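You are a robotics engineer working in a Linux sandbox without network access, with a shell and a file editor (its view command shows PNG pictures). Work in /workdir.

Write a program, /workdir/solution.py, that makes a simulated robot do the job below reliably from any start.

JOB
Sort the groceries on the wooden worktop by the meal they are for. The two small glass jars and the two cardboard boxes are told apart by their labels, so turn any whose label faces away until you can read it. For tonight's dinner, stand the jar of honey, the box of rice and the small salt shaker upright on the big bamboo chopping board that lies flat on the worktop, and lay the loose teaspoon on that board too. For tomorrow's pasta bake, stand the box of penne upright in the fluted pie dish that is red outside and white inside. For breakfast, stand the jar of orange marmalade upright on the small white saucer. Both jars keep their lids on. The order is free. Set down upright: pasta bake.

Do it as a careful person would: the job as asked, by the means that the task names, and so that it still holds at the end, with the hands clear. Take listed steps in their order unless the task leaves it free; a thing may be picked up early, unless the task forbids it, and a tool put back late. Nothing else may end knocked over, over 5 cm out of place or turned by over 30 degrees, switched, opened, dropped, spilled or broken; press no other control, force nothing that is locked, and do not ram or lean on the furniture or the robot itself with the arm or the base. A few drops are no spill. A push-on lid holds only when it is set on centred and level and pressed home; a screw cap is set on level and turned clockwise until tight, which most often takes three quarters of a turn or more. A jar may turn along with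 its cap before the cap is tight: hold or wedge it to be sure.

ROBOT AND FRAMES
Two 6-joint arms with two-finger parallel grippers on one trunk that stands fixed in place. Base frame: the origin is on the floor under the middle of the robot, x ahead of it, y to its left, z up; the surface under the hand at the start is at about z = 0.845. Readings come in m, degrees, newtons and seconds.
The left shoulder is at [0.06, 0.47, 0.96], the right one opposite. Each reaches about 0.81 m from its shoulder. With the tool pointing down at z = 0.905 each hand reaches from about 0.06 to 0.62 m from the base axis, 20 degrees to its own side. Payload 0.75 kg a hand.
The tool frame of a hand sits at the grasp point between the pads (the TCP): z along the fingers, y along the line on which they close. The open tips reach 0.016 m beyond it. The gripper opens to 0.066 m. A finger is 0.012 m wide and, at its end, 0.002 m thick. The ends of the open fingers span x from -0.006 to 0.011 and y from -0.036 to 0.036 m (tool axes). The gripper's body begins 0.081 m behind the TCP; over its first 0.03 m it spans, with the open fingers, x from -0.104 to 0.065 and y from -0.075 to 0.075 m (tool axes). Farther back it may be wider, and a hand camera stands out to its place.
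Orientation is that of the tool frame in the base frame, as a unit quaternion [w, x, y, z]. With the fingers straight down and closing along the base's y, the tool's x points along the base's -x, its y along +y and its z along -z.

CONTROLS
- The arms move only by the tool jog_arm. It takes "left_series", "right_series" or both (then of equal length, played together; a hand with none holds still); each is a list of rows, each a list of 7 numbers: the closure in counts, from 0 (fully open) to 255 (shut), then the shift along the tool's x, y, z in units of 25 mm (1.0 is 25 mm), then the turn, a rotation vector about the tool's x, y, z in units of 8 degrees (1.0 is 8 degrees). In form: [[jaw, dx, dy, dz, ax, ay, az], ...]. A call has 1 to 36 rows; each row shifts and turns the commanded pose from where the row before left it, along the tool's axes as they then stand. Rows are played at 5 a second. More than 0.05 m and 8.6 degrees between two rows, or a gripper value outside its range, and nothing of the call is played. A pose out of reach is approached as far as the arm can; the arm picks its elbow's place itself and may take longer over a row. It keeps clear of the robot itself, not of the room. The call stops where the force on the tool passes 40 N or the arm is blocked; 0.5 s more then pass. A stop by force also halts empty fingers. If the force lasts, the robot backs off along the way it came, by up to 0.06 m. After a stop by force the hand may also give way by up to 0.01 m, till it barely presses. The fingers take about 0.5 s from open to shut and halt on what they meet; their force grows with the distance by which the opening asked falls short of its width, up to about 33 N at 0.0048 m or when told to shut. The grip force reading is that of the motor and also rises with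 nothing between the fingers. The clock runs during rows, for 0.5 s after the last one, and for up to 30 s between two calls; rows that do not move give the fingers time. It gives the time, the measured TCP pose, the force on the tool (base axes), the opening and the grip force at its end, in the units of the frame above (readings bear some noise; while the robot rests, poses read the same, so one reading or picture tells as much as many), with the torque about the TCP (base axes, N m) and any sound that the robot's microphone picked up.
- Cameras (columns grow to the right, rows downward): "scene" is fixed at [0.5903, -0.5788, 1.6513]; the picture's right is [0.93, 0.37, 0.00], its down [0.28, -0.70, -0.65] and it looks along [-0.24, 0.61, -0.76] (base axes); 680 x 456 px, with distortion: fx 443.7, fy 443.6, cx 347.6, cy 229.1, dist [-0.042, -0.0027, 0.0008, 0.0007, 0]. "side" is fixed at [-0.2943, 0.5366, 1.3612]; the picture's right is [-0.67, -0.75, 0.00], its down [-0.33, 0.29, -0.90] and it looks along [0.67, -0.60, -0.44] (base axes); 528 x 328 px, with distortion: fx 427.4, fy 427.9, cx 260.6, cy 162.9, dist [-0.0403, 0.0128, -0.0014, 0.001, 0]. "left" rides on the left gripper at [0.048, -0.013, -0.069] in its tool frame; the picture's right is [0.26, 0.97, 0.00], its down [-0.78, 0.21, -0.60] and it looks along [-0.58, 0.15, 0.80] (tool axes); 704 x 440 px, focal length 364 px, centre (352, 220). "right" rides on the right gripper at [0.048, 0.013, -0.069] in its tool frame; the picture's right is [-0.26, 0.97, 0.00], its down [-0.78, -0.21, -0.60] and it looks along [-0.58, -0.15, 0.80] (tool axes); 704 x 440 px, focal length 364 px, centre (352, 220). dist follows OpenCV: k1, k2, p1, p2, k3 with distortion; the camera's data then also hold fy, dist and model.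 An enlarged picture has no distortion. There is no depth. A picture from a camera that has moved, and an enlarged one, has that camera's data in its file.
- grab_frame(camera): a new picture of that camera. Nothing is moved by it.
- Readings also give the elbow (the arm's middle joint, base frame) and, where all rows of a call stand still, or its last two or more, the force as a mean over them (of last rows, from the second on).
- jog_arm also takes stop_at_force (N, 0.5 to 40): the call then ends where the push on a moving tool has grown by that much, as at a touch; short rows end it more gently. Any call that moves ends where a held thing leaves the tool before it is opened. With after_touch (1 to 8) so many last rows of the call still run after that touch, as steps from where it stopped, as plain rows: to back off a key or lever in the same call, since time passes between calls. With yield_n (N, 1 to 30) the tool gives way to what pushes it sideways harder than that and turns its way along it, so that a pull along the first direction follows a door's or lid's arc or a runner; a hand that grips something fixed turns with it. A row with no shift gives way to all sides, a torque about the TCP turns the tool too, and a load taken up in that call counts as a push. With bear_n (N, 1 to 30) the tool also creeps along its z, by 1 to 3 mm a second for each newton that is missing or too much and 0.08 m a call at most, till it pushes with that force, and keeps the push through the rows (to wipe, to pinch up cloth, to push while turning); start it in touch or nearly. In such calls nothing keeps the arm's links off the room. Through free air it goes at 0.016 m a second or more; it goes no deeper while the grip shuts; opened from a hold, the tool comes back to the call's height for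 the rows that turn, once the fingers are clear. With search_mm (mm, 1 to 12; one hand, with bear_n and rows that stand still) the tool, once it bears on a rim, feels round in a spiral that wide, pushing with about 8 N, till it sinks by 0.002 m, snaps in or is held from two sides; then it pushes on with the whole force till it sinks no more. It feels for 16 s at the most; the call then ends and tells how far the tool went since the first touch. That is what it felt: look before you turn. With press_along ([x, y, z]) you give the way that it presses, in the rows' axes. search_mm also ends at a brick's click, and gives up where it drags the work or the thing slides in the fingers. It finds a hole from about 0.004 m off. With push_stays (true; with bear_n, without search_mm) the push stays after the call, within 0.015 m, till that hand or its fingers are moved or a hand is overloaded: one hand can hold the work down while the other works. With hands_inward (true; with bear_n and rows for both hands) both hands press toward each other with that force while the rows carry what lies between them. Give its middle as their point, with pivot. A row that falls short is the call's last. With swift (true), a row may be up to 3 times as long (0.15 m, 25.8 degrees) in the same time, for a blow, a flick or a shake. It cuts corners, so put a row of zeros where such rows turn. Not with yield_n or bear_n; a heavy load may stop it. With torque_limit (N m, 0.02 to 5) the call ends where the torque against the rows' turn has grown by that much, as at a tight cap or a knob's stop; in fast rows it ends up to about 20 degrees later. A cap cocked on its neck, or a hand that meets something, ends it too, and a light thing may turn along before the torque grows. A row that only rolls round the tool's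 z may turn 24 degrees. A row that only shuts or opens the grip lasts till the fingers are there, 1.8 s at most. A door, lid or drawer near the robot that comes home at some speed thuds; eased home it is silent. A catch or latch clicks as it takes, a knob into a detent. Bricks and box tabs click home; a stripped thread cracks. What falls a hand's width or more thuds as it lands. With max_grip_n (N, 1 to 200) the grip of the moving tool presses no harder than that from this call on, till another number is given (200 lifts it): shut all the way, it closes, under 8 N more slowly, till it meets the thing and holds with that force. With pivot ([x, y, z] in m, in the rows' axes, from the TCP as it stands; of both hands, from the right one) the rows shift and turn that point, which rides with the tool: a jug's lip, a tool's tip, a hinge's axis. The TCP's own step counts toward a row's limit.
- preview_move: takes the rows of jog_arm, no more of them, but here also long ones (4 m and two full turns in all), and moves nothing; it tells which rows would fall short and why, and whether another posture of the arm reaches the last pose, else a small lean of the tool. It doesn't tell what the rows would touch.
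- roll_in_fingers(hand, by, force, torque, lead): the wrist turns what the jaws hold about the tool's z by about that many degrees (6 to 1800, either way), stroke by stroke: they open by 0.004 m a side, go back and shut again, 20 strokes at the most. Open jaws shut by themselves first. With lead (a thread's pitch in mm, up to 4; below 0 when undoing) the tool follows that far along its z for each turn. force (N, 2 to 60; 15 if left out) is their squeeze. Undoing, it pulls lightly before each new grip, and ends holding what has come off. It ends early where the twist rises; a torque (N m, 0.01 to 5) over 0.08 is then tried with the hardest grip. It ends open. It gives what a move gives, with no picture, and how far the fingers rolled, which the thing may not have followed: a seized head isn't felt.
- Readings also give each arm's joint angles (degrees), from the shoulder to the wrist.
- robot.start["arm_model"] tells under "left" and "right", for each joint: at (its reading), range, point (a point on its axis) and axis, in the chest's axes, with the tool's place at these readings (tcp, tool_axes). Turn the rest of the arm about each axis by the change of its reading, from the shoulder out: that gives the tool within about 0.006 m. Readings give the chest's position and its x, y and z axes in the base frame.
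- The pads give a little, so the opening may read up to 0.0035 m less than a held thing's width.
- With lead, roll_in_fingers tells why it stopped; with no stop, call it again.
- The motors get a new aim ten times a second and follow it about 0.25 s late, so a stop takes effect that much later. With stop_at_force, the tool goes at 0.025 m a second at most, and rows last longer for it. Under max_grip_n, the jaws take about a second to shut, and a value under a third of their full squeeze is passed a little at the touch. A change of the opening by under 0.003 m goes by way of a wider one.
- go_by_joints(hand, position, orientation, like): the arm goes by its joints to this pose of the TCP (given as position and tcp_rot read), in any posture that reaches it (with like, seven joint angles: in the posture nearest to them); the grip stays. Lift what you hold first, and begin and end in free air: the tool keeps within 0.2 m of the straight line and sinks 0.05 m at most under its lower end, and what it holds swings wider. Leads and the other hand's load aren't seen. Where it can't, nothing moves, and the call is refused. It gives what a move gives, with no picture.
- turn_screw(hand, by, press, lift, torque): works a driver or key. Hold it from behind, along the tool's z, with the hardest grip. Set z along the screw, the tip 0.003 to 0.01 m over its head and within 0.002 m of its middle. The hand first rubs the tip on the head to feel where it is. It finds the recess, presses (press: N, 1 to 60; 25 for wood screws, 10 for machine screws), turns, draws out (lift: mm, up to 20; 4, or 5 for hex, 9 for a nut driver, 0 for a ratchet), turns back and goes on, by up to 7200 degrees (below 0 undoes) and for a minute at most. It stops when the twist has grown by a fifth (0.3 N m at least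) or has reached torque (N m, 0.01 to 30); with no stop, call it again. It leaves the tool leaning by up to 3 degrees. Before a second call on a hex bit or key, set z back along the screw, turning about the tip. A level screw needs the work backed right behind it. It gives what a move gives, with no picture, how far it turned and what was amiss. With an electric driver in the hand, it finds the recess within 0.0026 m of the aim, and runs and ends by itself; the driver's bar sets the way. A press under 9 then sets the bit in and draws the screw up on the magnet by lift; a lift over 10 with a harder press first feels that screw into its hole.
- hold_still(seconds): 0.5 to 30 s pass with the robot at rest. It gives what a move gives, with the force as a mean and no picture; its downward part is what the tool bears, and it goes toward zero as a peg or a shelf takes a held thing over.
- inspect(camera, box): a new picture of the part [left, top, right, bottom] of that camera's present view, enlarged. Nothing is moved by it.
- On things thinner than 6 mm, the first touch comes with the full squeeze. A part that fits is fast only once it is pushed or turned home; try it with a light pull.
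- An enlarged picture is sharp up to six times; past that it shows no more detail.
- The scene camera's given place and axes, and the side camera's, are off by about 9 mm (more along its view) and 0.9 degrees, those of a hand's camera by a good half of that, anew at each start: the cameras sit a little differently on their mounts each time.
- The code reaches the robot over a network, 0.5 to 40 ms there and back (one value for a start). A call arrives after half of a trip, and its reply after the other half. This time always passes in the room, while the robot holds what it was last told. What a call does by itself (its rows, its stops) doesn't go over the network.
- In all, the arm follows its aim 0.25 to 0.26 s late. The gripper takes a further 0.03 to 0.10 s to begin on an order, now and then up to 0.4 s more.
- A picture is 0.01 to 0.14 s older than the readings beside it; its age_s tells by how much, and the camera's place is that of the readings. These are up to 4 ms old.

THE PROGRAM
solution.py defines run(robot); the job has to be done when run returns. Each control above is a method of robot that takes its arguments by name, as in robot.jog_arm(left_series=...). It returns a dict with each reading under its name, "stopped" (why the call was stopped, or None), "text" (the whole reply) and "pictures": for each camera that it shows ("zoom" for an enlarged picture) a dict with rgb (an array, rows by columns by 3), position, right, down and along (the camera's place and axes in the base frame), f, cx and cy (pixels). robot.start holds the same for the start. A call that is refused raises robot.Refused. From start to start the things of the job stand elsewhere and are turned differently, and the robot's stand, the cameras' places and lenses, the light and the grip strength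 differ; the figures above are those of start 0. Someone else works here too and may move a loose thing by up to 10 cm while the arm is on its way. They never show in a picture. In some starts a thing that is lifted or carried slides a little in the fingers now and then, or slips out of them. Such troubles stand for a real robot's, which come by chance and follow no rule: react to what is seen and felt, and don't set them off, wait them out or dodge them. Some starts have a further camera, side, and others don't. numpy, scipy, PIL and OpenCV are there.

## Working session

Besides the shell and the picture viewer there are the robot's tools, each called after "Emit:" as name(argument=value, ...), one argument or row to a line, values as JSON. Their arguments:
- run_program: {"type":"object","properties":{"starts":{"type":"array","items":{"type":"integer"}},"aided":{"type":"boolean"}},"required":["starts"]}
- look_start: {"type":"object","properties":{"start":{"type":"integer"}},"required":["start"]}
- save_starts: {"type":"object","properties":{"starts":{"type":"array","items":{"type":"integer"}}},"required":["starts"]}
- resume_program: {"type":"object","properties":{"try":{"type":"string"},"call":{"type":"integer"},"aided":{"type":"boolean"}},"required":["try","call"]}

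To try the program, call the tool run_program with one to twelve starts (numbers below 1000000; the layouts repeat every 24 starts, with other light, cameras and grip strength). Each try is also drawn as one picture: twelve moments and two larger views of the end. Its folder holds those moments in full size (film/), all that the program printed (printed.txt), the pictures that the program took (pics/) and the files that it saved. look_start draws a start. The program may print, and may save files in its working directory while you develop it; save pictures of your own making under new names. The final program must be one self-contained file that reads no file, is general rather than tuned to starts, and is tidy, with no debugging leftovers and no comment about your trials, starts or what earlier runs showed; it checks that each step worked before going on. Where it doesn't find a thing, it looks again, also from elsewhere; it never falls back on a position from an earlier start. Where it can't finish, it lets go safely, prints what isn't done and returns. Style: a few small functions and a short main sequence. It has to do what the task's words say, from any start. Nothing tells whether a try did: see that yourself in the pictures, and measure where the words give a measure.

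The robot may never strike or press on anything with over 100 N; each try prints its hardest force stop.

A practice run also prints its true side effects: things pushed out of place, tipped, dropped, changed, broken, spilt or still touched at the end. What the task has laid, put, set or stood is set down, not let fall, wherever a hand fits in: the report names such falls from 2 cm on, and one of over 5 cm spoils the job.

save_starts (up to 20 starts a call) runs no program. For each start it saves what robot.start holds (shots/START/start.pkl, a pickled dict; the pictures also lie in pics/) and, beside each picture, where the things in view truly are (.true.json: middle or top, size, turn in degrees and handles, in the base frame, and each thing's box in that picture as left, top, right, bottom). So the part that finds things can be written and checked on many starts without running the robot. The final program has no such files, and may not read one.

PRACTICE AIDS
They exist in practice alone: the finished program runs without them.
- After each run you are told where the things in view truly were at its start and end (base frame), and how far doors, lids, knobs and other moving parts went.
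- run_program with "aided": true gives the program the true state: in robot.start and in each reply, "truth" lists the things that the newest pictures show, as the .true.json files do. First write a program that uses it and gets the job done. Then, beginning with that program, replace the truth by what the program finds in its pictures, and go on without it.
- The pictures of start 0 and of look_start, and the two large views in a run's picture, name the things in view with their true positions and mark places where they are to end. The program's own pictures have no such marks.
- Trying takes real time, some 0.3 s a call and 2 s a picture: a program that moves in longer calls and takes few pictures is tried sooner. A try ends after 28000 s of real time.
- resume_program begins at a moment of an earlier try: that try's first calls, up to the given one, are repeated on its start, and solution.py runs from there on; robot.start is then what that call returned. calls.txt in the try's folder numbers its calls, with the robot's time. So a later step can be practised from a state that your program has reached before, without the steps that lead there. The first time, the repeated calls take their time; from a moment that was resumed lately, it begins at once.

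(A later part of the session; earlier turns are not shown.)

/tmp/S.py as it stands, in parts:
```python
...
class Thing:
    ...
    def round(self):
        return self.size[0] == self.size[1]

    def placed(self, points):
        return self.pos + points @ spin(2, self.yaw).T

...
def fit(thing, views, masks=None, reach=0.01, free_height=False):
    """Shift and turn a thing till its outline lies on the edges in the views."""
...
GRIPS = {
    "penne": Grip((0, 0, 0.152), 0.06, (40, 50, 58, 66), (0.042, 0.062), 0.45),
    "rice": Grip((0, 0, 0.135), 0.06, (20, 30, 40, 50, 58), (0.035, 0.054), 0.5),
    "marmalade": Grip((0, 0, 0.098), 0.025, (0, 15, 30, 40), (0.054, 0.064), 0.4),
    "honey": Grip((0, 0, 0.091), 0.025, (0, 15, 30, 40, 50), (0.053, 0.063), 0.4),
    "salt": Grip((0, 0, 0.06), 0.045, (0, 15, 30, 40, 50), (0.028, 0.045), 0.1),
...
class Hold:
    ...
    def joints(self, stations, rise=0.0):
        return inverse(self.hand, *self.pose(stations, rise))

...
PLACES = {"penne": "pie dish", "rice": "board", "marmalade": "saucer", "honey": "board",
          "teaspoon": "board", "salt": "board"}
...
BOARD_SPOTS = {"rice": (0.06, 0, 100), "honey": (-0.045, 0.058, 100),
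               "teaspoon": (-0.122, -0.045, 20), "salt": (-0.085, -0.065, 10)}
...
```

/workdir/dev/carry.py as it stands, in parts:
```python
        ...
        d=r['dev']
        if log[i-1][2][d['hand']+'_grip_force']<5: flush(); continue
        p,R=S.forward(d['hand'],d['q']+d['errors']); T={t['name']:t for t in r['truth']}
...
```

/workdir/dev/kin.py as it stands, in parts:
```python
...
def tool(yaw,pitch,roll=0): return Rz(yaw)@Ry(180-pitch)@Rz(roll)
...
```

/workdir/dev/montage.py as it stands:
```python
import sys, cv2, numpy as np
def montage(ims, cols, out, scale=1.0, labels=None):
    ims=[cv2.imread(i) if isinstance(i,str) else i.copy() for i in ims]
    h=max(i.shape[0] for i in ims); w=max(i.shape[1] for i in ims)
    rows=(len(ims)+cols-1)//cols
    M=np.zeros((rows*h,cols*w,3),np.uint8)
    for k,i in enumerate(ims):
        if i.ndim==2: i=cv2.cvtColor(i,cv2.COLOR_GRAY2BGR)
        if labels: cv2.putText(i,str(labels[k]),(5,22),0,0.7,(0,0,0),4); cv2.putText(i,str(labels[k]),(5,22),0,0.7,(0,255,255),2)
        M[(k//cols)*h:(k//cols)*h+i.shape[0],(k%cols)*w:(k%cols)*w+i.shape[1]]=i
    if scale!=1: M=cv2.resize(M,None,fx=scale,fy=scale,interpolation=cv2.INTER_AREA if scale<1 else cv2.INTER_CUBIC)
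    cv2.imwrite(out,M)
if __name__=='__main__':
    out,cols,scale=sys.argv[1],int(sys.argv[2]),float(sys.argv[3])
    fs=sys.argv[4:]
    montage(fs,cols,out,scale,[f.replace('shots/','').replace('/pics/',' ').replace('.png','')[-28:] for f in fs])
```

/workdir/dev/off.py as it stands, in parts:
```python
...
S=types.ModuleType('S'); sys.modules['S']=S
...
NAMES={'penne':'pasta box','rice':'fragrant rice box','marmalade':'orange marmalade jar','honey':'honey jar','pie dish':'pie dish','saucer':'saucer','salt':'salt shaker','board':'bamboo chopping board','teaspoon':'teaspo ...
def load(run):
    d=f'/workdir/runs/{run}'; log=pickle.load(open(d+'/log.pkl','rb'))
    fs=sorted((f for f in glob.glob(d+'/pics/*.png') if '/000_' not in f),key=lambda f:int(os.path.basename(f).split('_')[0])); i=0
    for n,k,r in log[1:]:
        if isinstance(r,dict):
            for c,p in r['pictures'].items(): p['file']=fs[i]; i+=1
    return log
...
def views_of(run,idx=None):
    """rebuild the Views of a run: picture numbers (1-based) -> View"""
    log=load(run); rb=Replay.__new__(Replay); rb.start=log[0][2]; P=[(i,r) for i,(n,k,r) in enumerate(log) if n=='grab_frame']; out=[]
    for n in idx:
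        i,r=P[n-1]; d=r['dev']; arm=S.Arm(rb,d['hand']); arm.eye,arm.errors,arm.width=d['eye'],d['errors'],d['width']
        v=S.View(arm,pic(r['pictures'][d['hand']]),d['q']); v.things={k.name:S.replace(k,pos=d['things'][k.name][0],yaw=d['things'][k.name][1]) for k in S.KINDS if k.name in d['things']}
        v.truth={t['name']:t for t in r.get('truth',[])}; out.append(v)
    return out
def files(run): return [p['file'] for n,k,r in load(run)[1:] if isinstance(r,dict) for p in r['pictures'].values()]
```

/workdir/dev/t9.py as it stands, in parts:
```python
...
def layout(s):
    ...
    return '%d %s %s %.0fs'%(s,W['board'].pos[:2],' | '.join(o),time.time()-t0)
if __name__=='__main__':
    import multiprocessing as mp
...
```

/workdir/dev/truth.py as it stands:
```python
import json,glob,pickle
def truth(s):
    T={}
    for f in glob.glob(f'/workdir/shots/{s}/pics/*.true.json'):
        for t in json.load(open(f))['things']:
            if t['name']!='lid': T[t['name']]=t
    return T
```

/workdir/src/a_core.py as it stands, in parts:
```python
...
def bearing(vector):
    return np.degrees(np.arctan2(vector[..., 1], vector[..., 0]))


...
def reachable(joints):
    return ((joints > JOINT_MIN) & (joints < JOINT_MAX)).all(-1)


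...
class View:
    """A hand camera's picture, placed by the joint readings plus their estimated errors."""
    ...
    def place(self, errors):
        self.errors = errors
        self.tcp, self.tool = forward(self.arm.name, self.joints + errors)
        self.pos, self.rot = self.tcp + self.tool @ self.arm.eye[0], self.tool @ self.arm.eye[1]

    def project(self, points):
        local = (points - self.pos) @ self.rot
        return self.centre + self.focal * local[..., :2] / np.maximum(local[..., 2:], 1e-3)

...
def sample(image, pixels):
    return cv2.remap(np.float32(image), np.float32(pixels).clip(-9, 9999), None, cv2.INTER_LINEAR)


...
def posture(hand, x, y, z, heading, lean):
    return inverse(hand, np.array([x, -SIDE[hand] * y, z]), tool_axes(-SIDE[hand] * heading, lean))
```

```bash
cd /workdir; grep -v "follow\|paint\|grip\|calm" runs/015_start17/trace.txt | sed -n '/PLAN teaspoon/,$p' | sed 's/penne 0.*sauce//' | cut -c1-170 | head -36; grep -B3 -A3 STOP runs/015_start17/trace.txt | cut -c1-220; cat runs/015_start*/trace.txt | grep calm | tr ' ' '\n' | grep -E '^-?[01]\.' | sort -n | head -12 | tr '\n' ' '; grep -h "TRACK 2" runs/015_start*/trace.txt | sed 's/.*MISSING//' | sort | uniq -c
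```

```text
[265 p68] PLAN teaspoon 3.8 ('left', 0, 92) [ 0.4986  0.1902  0.863  90.    ]
[270 p69]   fit teasp 0.00 e(-88,23) shift [-21.2 -21.2   0. ] -17.4 errs [-0.35 -0.33  0.27  3.24 -1.65 -4.29]
[270 p69] SETBACK it is not where it was seen
[279 p71] TRACK 2 rice 0.52 e(3,-10) | marma 0.56 e(-0,-5) | honey 0.77 e(6,-6) | pie d 0.77 e(0,-7) | sauce 0.92 e(0,-5) | salt 0.66 e(-0,-5) | board 0.54 e(-0,-6) MISSI
[297 p77] TRACK 6  0.91 e(0,-5) | salt 0.66 e(-0,-6) | board 0.54 e(1,-6) MISSING ['teaspoon']
[297 p77] FIND 6  0.91 e(0,-5) | salt 0.66 e(-0,-6) | board 0.54 e(1,-6) | teasp 0.70 e(0,-6) MISSING []
[297 p77] PLAN teaspoon inf None None
[297 p77] PLAN salt 3.3 ('left', 30, -60) [  0.5153   0.1501   0.863  -60.    ]
[301 p78]   fit salt 0.42 e(0,-5) shift [0.6 0.8 0. ] 0.0 errs [-0.39 -0.29  0.28  2.89 -1.6  -4.  ]
[330 p83] TRACK 2 rice 0.53 e(3,-9) | marma 0.58 e(-1,-5) | honey 0.76 e(6,-6) | pie d 0.77 e(0,-7) | sauce 0.93 e(0,-5) | salt 0.69 e(1,-5) | board 0.56 e(0,-6) | teasp 
[348 p89] TRACK 6  0.91 e(0,-5) | salt 0.67 e(1,-5) | board 0.55 e(1,-6) | teasp 0.69 e(0,-6) MISSING []
[348 p89] FIND 6  0.91 e(0,-5) | salt 0.67 e(1,-5) | board 0.55 e(1,-6) | teasp 0.69 e(0,-6) MISSING []
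[348 p89] PLAN teaspoon inf None None
[348 p89] PLAN teaspoon inf None None
[352 p91] TRACK 2 rice 0.53 e(3,-9) | marma 0.58 e(0,-5) | honey 0.76 e(6,-6) | pie d 0.76 e(0,-7) | sauce 0.92 e(0,-5) | salt 0.69 e(1,-5) | board 0.56 e(1,-6) | teasp 0
[370 p97] TRACK 6  0.91 e(0,-5) | salt 0.67 e(1,-5) | board 0.55 e(1,-6) | teasp 0.70 e(0,-6) MISSING []
[370 p97] FIND 6  0.91 e(0,-5) | salt 0.67 e(1,-5) | board 0.55 e(1,-6) | teasp 0.70 e(0,-6) MISSING []
[370 p97] PLAN teaspoon inf None None
[370 p97] PLAN teaspoon inf None None
[374 p99] TRACK 2 rice 0.52 e(3,-9) | marma 0.55 e(-1,-5) | honey 0.78 e(6,-6) | pie d 0.76 e(0,-7) | sauce 0.92 e(0,-5) | salt 0.70 e(1,-5) | board 0.55 e(1,-6) | teasp 
[392 p105] TRACK 6  0.91 e(0,-5) | salt 0.67 e(1,-5) | board 0.55 e(1,-6) | teasp 0.69 e(0,-6) MISSING []
[392 p105] FIND 6  0.91 e(0,-5) | salt 0.67 e(1,-5) | board 0.55 e(1,-6) | teasp 0.69 e(0,-6) MISSING []
[392 p105] PLAN teaspoon inf None None
[392 p105] PLAN teaspoon inf None None
[396 p107] TRACK 2 rice 0.54 e(3,-8) | marma 0.55 e(-1,-5) | honey 0.76 e(6,-6) | pie d 0.76 e(0,-7) | sauce 0.93 e(0,-5) | salt 0.70 e(1,-5) | board 0.53 e(0,-6) | teasp
[414 p113] TRACK 6  0.91 e(0,-5) | salt 0.68 e(1,-5) | board 0.55 e(1,-6) | teasp 0.70 e(0,-6) MISSING []
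[414 p113] FIND 6  0.91 e(0,-5) | salt 0.68 e(1,-5) | board 0.55 e(1,-6) | teasp 0.70 e(0,-6) MISSING []
[1 p0]     follow 4  at [0.359 0.285 1.167] off [-1.6 -0.   3.7] dq [ 0.1 -0.6 -0.   0.  -0.2  0. ] F [-12.   7. -14.] w 65.9
[2 p0]     grip 0.0662 w 65.9 [0.3413 0.4504 1.3088]
[3 p0]    STOP jog_arm stopped in row 3 (right hand): the force on the tool passed its limit at 40 N (the readings are from after the stop); the commanded pose is now the measured one
[3 p0]     follow 5 HALT at [ 0.274 -0.062  1.174] off [ 11.1  20.2 -62.6] dq [ 0.   6.5  1.8 -0.2 -1.2  0.1] F [ -7. -14.  -9.] w 66.0
[4 p0]     follow 4  at [ 0.274 -0.062  1.173] off [ 1.3  1.3 -2.2] dq [-0.1  0.8 -0.9  0.1  0.5  0. ] F [4. 8. 1.] w 66.0
[5 p0]     grip 0.0662 w 66.0 [ 0.3425 -0.451   1.3086]
-0.06 0.01 0.02 0.03 0.09 0.13 0.15 0.15 0.16 0.16 0.20 0.21       1  ['marmalade']
      4  ['penne', 'salt']
      2  ['penne', 'teaspoon']
     33  ['penne']
      1  ['salt']
     14  []
```

```bash
cd /workdir/dev; cat > /tmp/a.py <<'E'
import sys; sys.path.insert(0,'/workdir/dev')
from off import *
F=files('015_start6'); G=files('015_start17')
montage([F[109],F[111],F[112],F[113],F[114],G[71]],2,'/workdir/view/a.jpg',0.9,[110,112,113,114,115,'17:72'])
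log=load('015_start6')
for i in range(422,446):
    for t in log[i][2].get('truth',[]):
        if 'salt' in t['name'] and log[i][0]=='grab_frame': print(i,t)
E
python3 /tmp/a.py; grep calm ../runs/015_start*/trace.txt | grep -E ' (-?0\.[0-4])' | sed 's/.*015_//;s/trace.txt://' | cut -c1-150
```

```text
422 {'name': 'salt shaker', 'centre': [0.519, -0.001, 0.889], 'size': [0.042, 0.042, 0.088], 'yaw': -2.0, 'tilt': 0, 'foot_top_z': [0.845, 0.933]}
424 {'name': 'salt shaker', 'centre': [0.519, -0.001, 0.889], 'size': [0.042, 0.042, 0.088], 'yaw': -2.0, 'tilt': 0, 'foot_top_z': [0.845, 0.933]}
430 {'name': 'salt shaker', 'centre': [0.535, 0.151, 0.911], 'size': [0.042, 0.042, 0.088], 'yaw': 16.0, 'tilt': 26, 'foot_top_z': [0.858, 0.963]}
432 {'name': 'salt shaker', 'centre': [0.535, 0.151, 0.911], 'size': [0.042, 0.042, 0.088], 'yaw': 16.0, 'tilt': 26, 'foot_top_z': [0.858, 0.963]}
443 {'name': 'salt shaker', 'centre': [0.55, 0.096, 0.884], 'size': [0.042, 0.042, 0.088], 'yaw': 41.0, 'tilt': 96, 'foot_top_z': [0.85, 0.918]}
445 {'name': 'salt shaker', 'centre': [0.55, 0.096, 0.884], 'size': [0.042, 0.042, 0.088], 'yaw': 41.0, 'tilt': 96, 'foot_top_z': [0.85, 0.918]}
start11/[172 p47] calm penne 0.62 rice 0.68 honey 0.57 pie d 0.78 sauce 0.74 salt 0.65 board 0.71 teasp 0.39
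start11/[178 p48] calm penne 0.60 rice 0.51 honey 0.57 pie d 0.76 sauce 0.72 salt 0.63 board 0.68 teasp 0.47
start15/[120 p33] calm penne 0.46 marma 0.41 honey 0.68 pie d 0.70 sauce 0.83 salt 0.68 board 0.80 teasp 0.64
start15/[166 p44] calm penne 0.47 rice 0.46 honey 0.49 pie d 0.64 sauce 0.76 salt 0.50 board 0.63 teasp 0.03
start15/[172 p45] calm penne 0.42 rice 0.38 honey 0.46 pie d 0.59 sauce 0.73 salt 0.44 board 0.58 teasp 0.01
start15/[244 p65] calm penne 0.48 rice 0.44 honey 0.52 pie d 0.65 sauce 0.78 salt 0.56 board 0.63 teasp 0.15
start15/[250 p66] calm penne 0.47 rice 0.42 honey 0.54 pie d 0.64 sauce 0.74 salt 0.52 board 0.61 teasp 0.13
start16/[67 p21] calm rice 0.94 marma 0.40 honey 0.88 pie d 0.71 sauce 0.50 salt 0.63 board 0.73 teasp 0.53
start16/[73 p22] calm rice 0.94 marma 0.36 honey 0.86 pie d 0.68 sauce 0.46 salt 0.38 board 0.70 teasp 0.50
start17/[65 p20] calm rice 0.64 marma 0.28 honey 0.30 pie d 0.54 sauce 0.21 salt 0.16 board 0.45 teasp 0.02
start17/[71 p21] calm rice 0.55 marma 0.26 honey 0.25 pie d 0.52 sauce 0.15 salt 0.09 board 0.39 teasp -0.06
start17/[114 p32] calm penne 0.63 marma 0.66 honey 0.81 pie d 0.80 sauce 0.82 salt 0.80 board 0.91 teasp 0.49
start17/[120 p33] calm penne 0.39 marma 0.53 honey 0.66 pie d 0.66 sauce 0.68 salt 0.65 board 0.82 teasp 0.30
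start17/[221 p58] calm penne 0.47 rice 0.68 marma 0.68 pie d 0.69 sauce 0.73 salt 0.68 board 0.80 teasp 0.32
start17/[227 p59] calm penne 0.50 rice 0.66 marma 0.66 pie d 0.70 sauce 0.72 salt 0.64 board 0.78 teasp 0.43
start17/[309 p80] calm penne 0.49 rice 0.65 marma 0.63 honey 0.79 pie d 0.69 sauce 0.71 board 0.79 teasp 0.57
start6/[160 p44] calm penne 0.77 rice 0.52 honey 0.63 pie d 0.84 sauce 0.80 salt 0.64 board 0.76 teasp 0.45
start6/[166 p45] calm penne 0.76 rice 0.48 honey 0.60 pie d 0.83 sauce 0.76 salt 0.59 board 0.73 teasp 0.39
start6/[237 p65] calm penne 0.61 rice 0.31 honey 0.45 pie d 0.73 sauce 0.72 salt 0.47 board 0.64 teasp 0.16
start6/[243 p66] calm penne 0.60 rice 0.27 honey 0.42 pie d 0.72 sauce 0.67 salt 0.41 board 0.60 teasp 0.20
```

View /workdir/view/a.jpg

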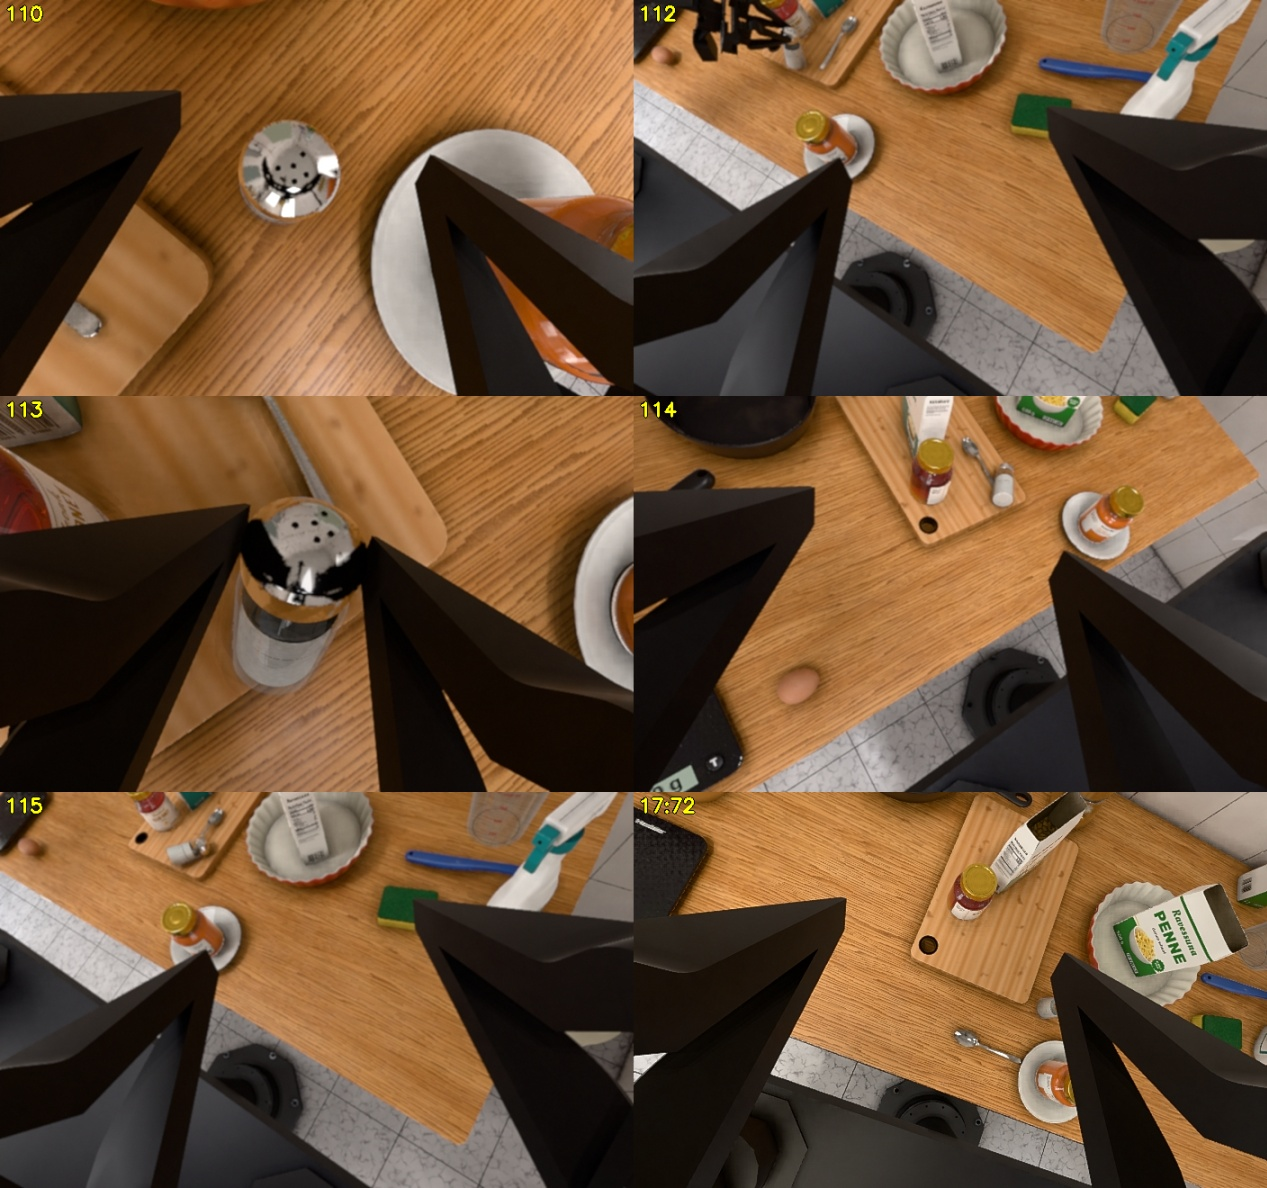

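```bash
cd /workdir/dev; cat > inhand.py <<'E'
from off import *
H={k.name:k.size[2] for k in S.KINDS}; H.update(marmalade=.103,honey=.096); K={k.name:k for k in S.KINDS}
S.View.read_grain=lambda s:None
def held_views(run):
    log=load(run); P=[(i,r) for i,(n,k,r) in enumerate(log) if n=='grab_frame']
    idx=[n+1 for n,(i,r) in enumerate(P) if 'dev' in r and log[i-1][2][r['dev']['hand']+'_grip_force']>5 and r['dev']['width']>.02]
    for n,v in zip(idx,views_of(run,idx)):
        c=[(np.linalg.norm(v.truth[t]['centre']-v.tcp),k) for k,t in NAMES.items() if t in v.truth and k in S.PLACES]
        if c: yield n,v,min(c)[1]
if __name__=='__main__':
  R={}
  for run in sys.argv[1:]:
    for n,v,nm in held_views(run):
        T=v.truth[NAMES[nm]]; t=S.replace(K[nm],pos=v.tcp+v.tool@S.PAD-S.GRIPS[nm].spot,yaw=S.bearing(v.tool[:,1])+90)
        f=S.fit(t,[v],reach=.012,free_height=True); f0=S.fit(t,[v],reach=.003,free_height=True)
        R.setdefault(nm,[]).append('%.0f>%.0f(%.0f,%.0f)'%((T['centre'][2]-H[nm]/2-t.pos[2])*1e3,(f.pos[2]-t.pos[2])*1e3,f.match*100,f0.match*100))
  for k,v in R.items(): print(k,' '.join(v))
E
python3 inhand.py 014_start{6,8,9,10,12,13,14} 015_start{6,7,11,15,16,17}
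```

```text
penne 0>2(27,26) 1>3(33,39) 0>3(27,28) -1>-1(30,30) -1>-1(35,31) -1>-0(23,33) -1>-1(29,32) -0>1(33,31) -0>2(31,31) -0>2(39,39) -1>2(22,34) 1>2(37,35) 2>3(44,44) 2>3(46,48) 1>3(35,36) -1>-1(34,37) -0>1(38,37) -1>1(38,38) -1>1(17,30) -1>-1(34,29) -2>-0(37,38) -2>-0(32,33) -2>-1(31,30) 2>1(31,30) 2>1(34,33) 2>1(34,36) 2>1(35,33) -7>-5(33,33) -1>0(36,48) 0>2(27,41) -0>1(45,45) 0>2(43,43) -1>0(36,36)
rice 1>3(29,41) -6>-4(50,53) -9>-8(30,44) -11>-8(49,52) 2>3(41,40) 2>3(43,44) 2>3(51,54) 2>3(49,50) -0>2(37,39) -1>2(27,36) -0>2(38,44) -1>2(46,46) 1>-4(21,24) 1>3(36,32) 1>2(22,38) 1>3(32,32) 2>2(28,38) 2>3(42,42) 2>3(40,35) 2>3(34,36) 1>3(46,41) 1>2(46,47) 1>2(48,45) 2>2(39,47) 2>2(36,49) -1>1(45,46) -1>1(38,40) -1>1(42,43) -1>1(42,44) 1>4(26,41) 1>1(31,37) -6>-3(29,36) 2>2(44,45) 1>1(29,50) 3>4(34,40)
marmalade -0>-1(48,50) -0>-0(59,59) 0>-0(54,54) 1>-0(58,59) 1>-1(56,57) -1>-3(74,75) -2>-3(75,76) -2>-3(74,75) 0>-1(66,67) 0>-1(63,63) 0>-2(59,60) 1>-2(59,59) 1>-1(57,57) 1>-1(64,64) 1>-0(61,61) 1>-3(56,57) -0>0(57,58) -0>0(56,57) -0>0(53,53) 1>0(66,66) 1>0(60,61) 1>-1(55,57) 1>-0(63,64) 1>1(61,62) 1>0(58,58) 1>-0(55,56) 1>-0(54,54) 1>1(63,64) 1>0(58,59) 1>-0(59,61) 2>2(57,57) 2>1(57,58) 2>1(56,57) 2>1(60,60) 2>1(63,64) 2>-2(47,60) -0>-1(64,64) -1>-1(61,61) -0>-5(54,59) -1>-5(55,57) 0>-0(58,58) 0>-2(74,75) -0>-1(58,59) 0>-1(51,51) -1>-1(62,63) 0>-1(58,58) 1>1(61,62) -1>-1(54,54) -1>-4(55,56) -1>-3(68,69)
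honey 1>-1(74,75) 1>-1(74,75) 1>-1(71,72) 1>-2(82,83) 2>-2(81,84) 2>-2(80,83) 1>0(57,58) 1>0(57,58) 0>0(61,63) 1>0(63,63) 1>-1(76,78) 1>-7(46,75) 1>-2(78,79) 0>-2(78,81) -2>-4(79,80) -1>-4(80,82) 2>-0(80,81) 2>-0(75,77) 2>-1(79,81) -0>-2(76,78) -0>-2(75,77) -1>-2(75,77) 1>-1(68,69) 1>-1(65,66) 0>-1(67,68) 0>-0(67,68) -1>-4(76,79) -2>-4(81,83) -2>-4(79,81) 0>-1(73,74) -1>-3(57,58) 1>-3(75,76) 1>-1(79,80) 1>-2(80,81) -0>-4(77,80) 1>0(76,78)
salt -1>2(26,27) -1>1(29,31) 2>2(24,29) 2>3(28,29) 3>-12(21,25) 3>-10(21,25) -0>0(23,25) -0>1(30,30) 0>1(27,28) 1>-2(25,25) 1>-1(26,27) 1>-2(25,26) 0>3(41,42) 0>3(43,44) 1>1(23,31) 0>1(32,31) 1>1(27,27) 1>5(39,39) 1>5(49,49) 2>5(40,27) -19>-21(18,16) 0>2(28,29) 5>-21(17,18) -2>1(40,40) 1>-0(33,32) 1>-1(34,33)
```

```bash
cd /workdir/dev; cat > /tmp/r.py <<'E'
import sys; sys.path.insert(0,'/workdir/dev')
from t9 import *
import itertools
S.View.read_grain=lambda s:None
V=views_of('015_start6',[114,115]); P={}
for s in range(24):
    W=layout(s); L=list(W.values())
    for n,b in S.PLACES.items(): L.append(S.replace(W[n],name=n+'*',pos=W[b].pos+(np.r_[S.BOARD_SPOTS[n][:2],.018] if b=='board' else 0),yaw=0))
    for t in L:
        p=t.placed(t.parts[0][1]); P.setdefault(t.name,[]).append(p[np.linspace(0,len(p),4,endpoint=False).astype(int)])
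names=list(P); A=np.array([np.vstack(P[n]) for n in names])
def cover(pose):
    o=[]
    for v in V:
        v.joints=S.posture(v.arm.name,*pose)
        if not S.reachable(v.joints) or v.joints[4]<20: return None
        v.place(np.zeros(6)); o.append(S.sample(cv2.erode(v.clear,np.ones((21,21))),v.project(A)))
    return np.max(o,0).mean(1),np.mean(o,(0,2))
R=[]
for pose in itertools.product((.28,.34,.40,.46),(.40,.45),(1.31,1.36,1.41),(-30,-40,-50,-60),(55,60,65,70,75)):
    c=cover(pose)
    if c: R.append((c[0].min()+c[0].mean()+c[1].mean(),pose,c))
print(names); print(S.REST,*np.round(cover(S.REST),1),S.posture('left',*S.REST),sep='\n')
for r in sorted(R,key=lambda r:-r[0])[:6]: print(r[1],S.posture('left',*r[1]).round(),*np.round(r[2],1),sep='\n')
E
python3 /tmp/r.py
```

```text
['penne', 'rice', 'marmalade', 'honey', 'pie dish', 'saucer', 'salt', 'board', 'teaspoon', 'penne*', 'rice*', 'marmalade*', 'honey*', 'teaspoon*', 'salt*']
(0.34, 0.45, 1.31, -40, 55)
[1.  1.  1.  1.  0.8 0.6 1.  0.7 0.8 0.3 0.2 1.  1.  1.  1. ]
[0.9 0.6 0.8 0.7 0.7 0.4 0.8 0.6 0.6 0.2 0.1 0.7 0.7 1.  1. ]
[-28.831 -24.921  81.007  49.997  94.275 129.101]
(0.28, 0.45, 1.41, -60, 70)
[-48. -15.  60.  88. 117. 132.]
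[1. 1. 1. 1. 1. 1. 1. 1. 1. 1. 1. 1. 1. 1. 1.]
[1.  1.  0.9 1.  0.8 1.  1.  0.8 0.9 0.9 0.8 0.9 0.9 1.  1. ]
(0.28, 0.45, 1.36, -60, 70)
[-48. -22.  78.  83. 116. 119.]
[1. 1. 1. 1. 1. 1. 1. 1. 1. 1. 1. 1. 1. 1. 1.]
[1.  1.  1.  1.  0.8 0.9 1.  0.8 0.8 0.7 0.7 0.9 0.9 1.  1. ]
(0.28, 0.4, 1.31, -60, 75)
[-38. -34. 100.  79. 103. 111.]
[1. 1. 1. 1. 1. 1. 1. 1. 1. 1. 1. 1. 1. 1. 1.]
[1.  1.  0.9 1.  0.7 0.9 1.  0.7 0.8 0.8 0.7 0.9 0.7 1.  1. ]
(0.28, 0.4, 1.41, -50, 70)
[-37. -26.  68.  74. 102. 137.]
[1. 1. 1. 1. 1. 1. 1. 1. 1. 1. 1. 1. 1. 1. 1.]
[1.  1.  0.6 0.7 0.7 0.8 1.  0.9 0.7 0.9 0.9 0.8 1.  1.  1. ]
(0.28, 0.45, 1.41, -60, 75)
[-50. -18.  66.  91. 115. 129.]
[1.  1.  1.  1.  1.  1.  1.  0.9 1.  1.  1.  1.  1.  1.  1. ]
[1.  1.  0.8 1.  0.7 1.  1.  0.7 0.9 0.7 0.7 0.9 1.  1.  1. ]
(0.34, 0.4, 1.41, -60, 70)
[-26. -12.  57.  73. 102. 134.]
[1. 1. 1. 1. 1. 1. 1. 1. 1. 1. 1. 1. 1. 1. 1.]
[1.  1.  0.7 0.9 0.7 0.9 1.  0.8 0.7 0.8 0.7 0.8 1.  1.  1. ]
```

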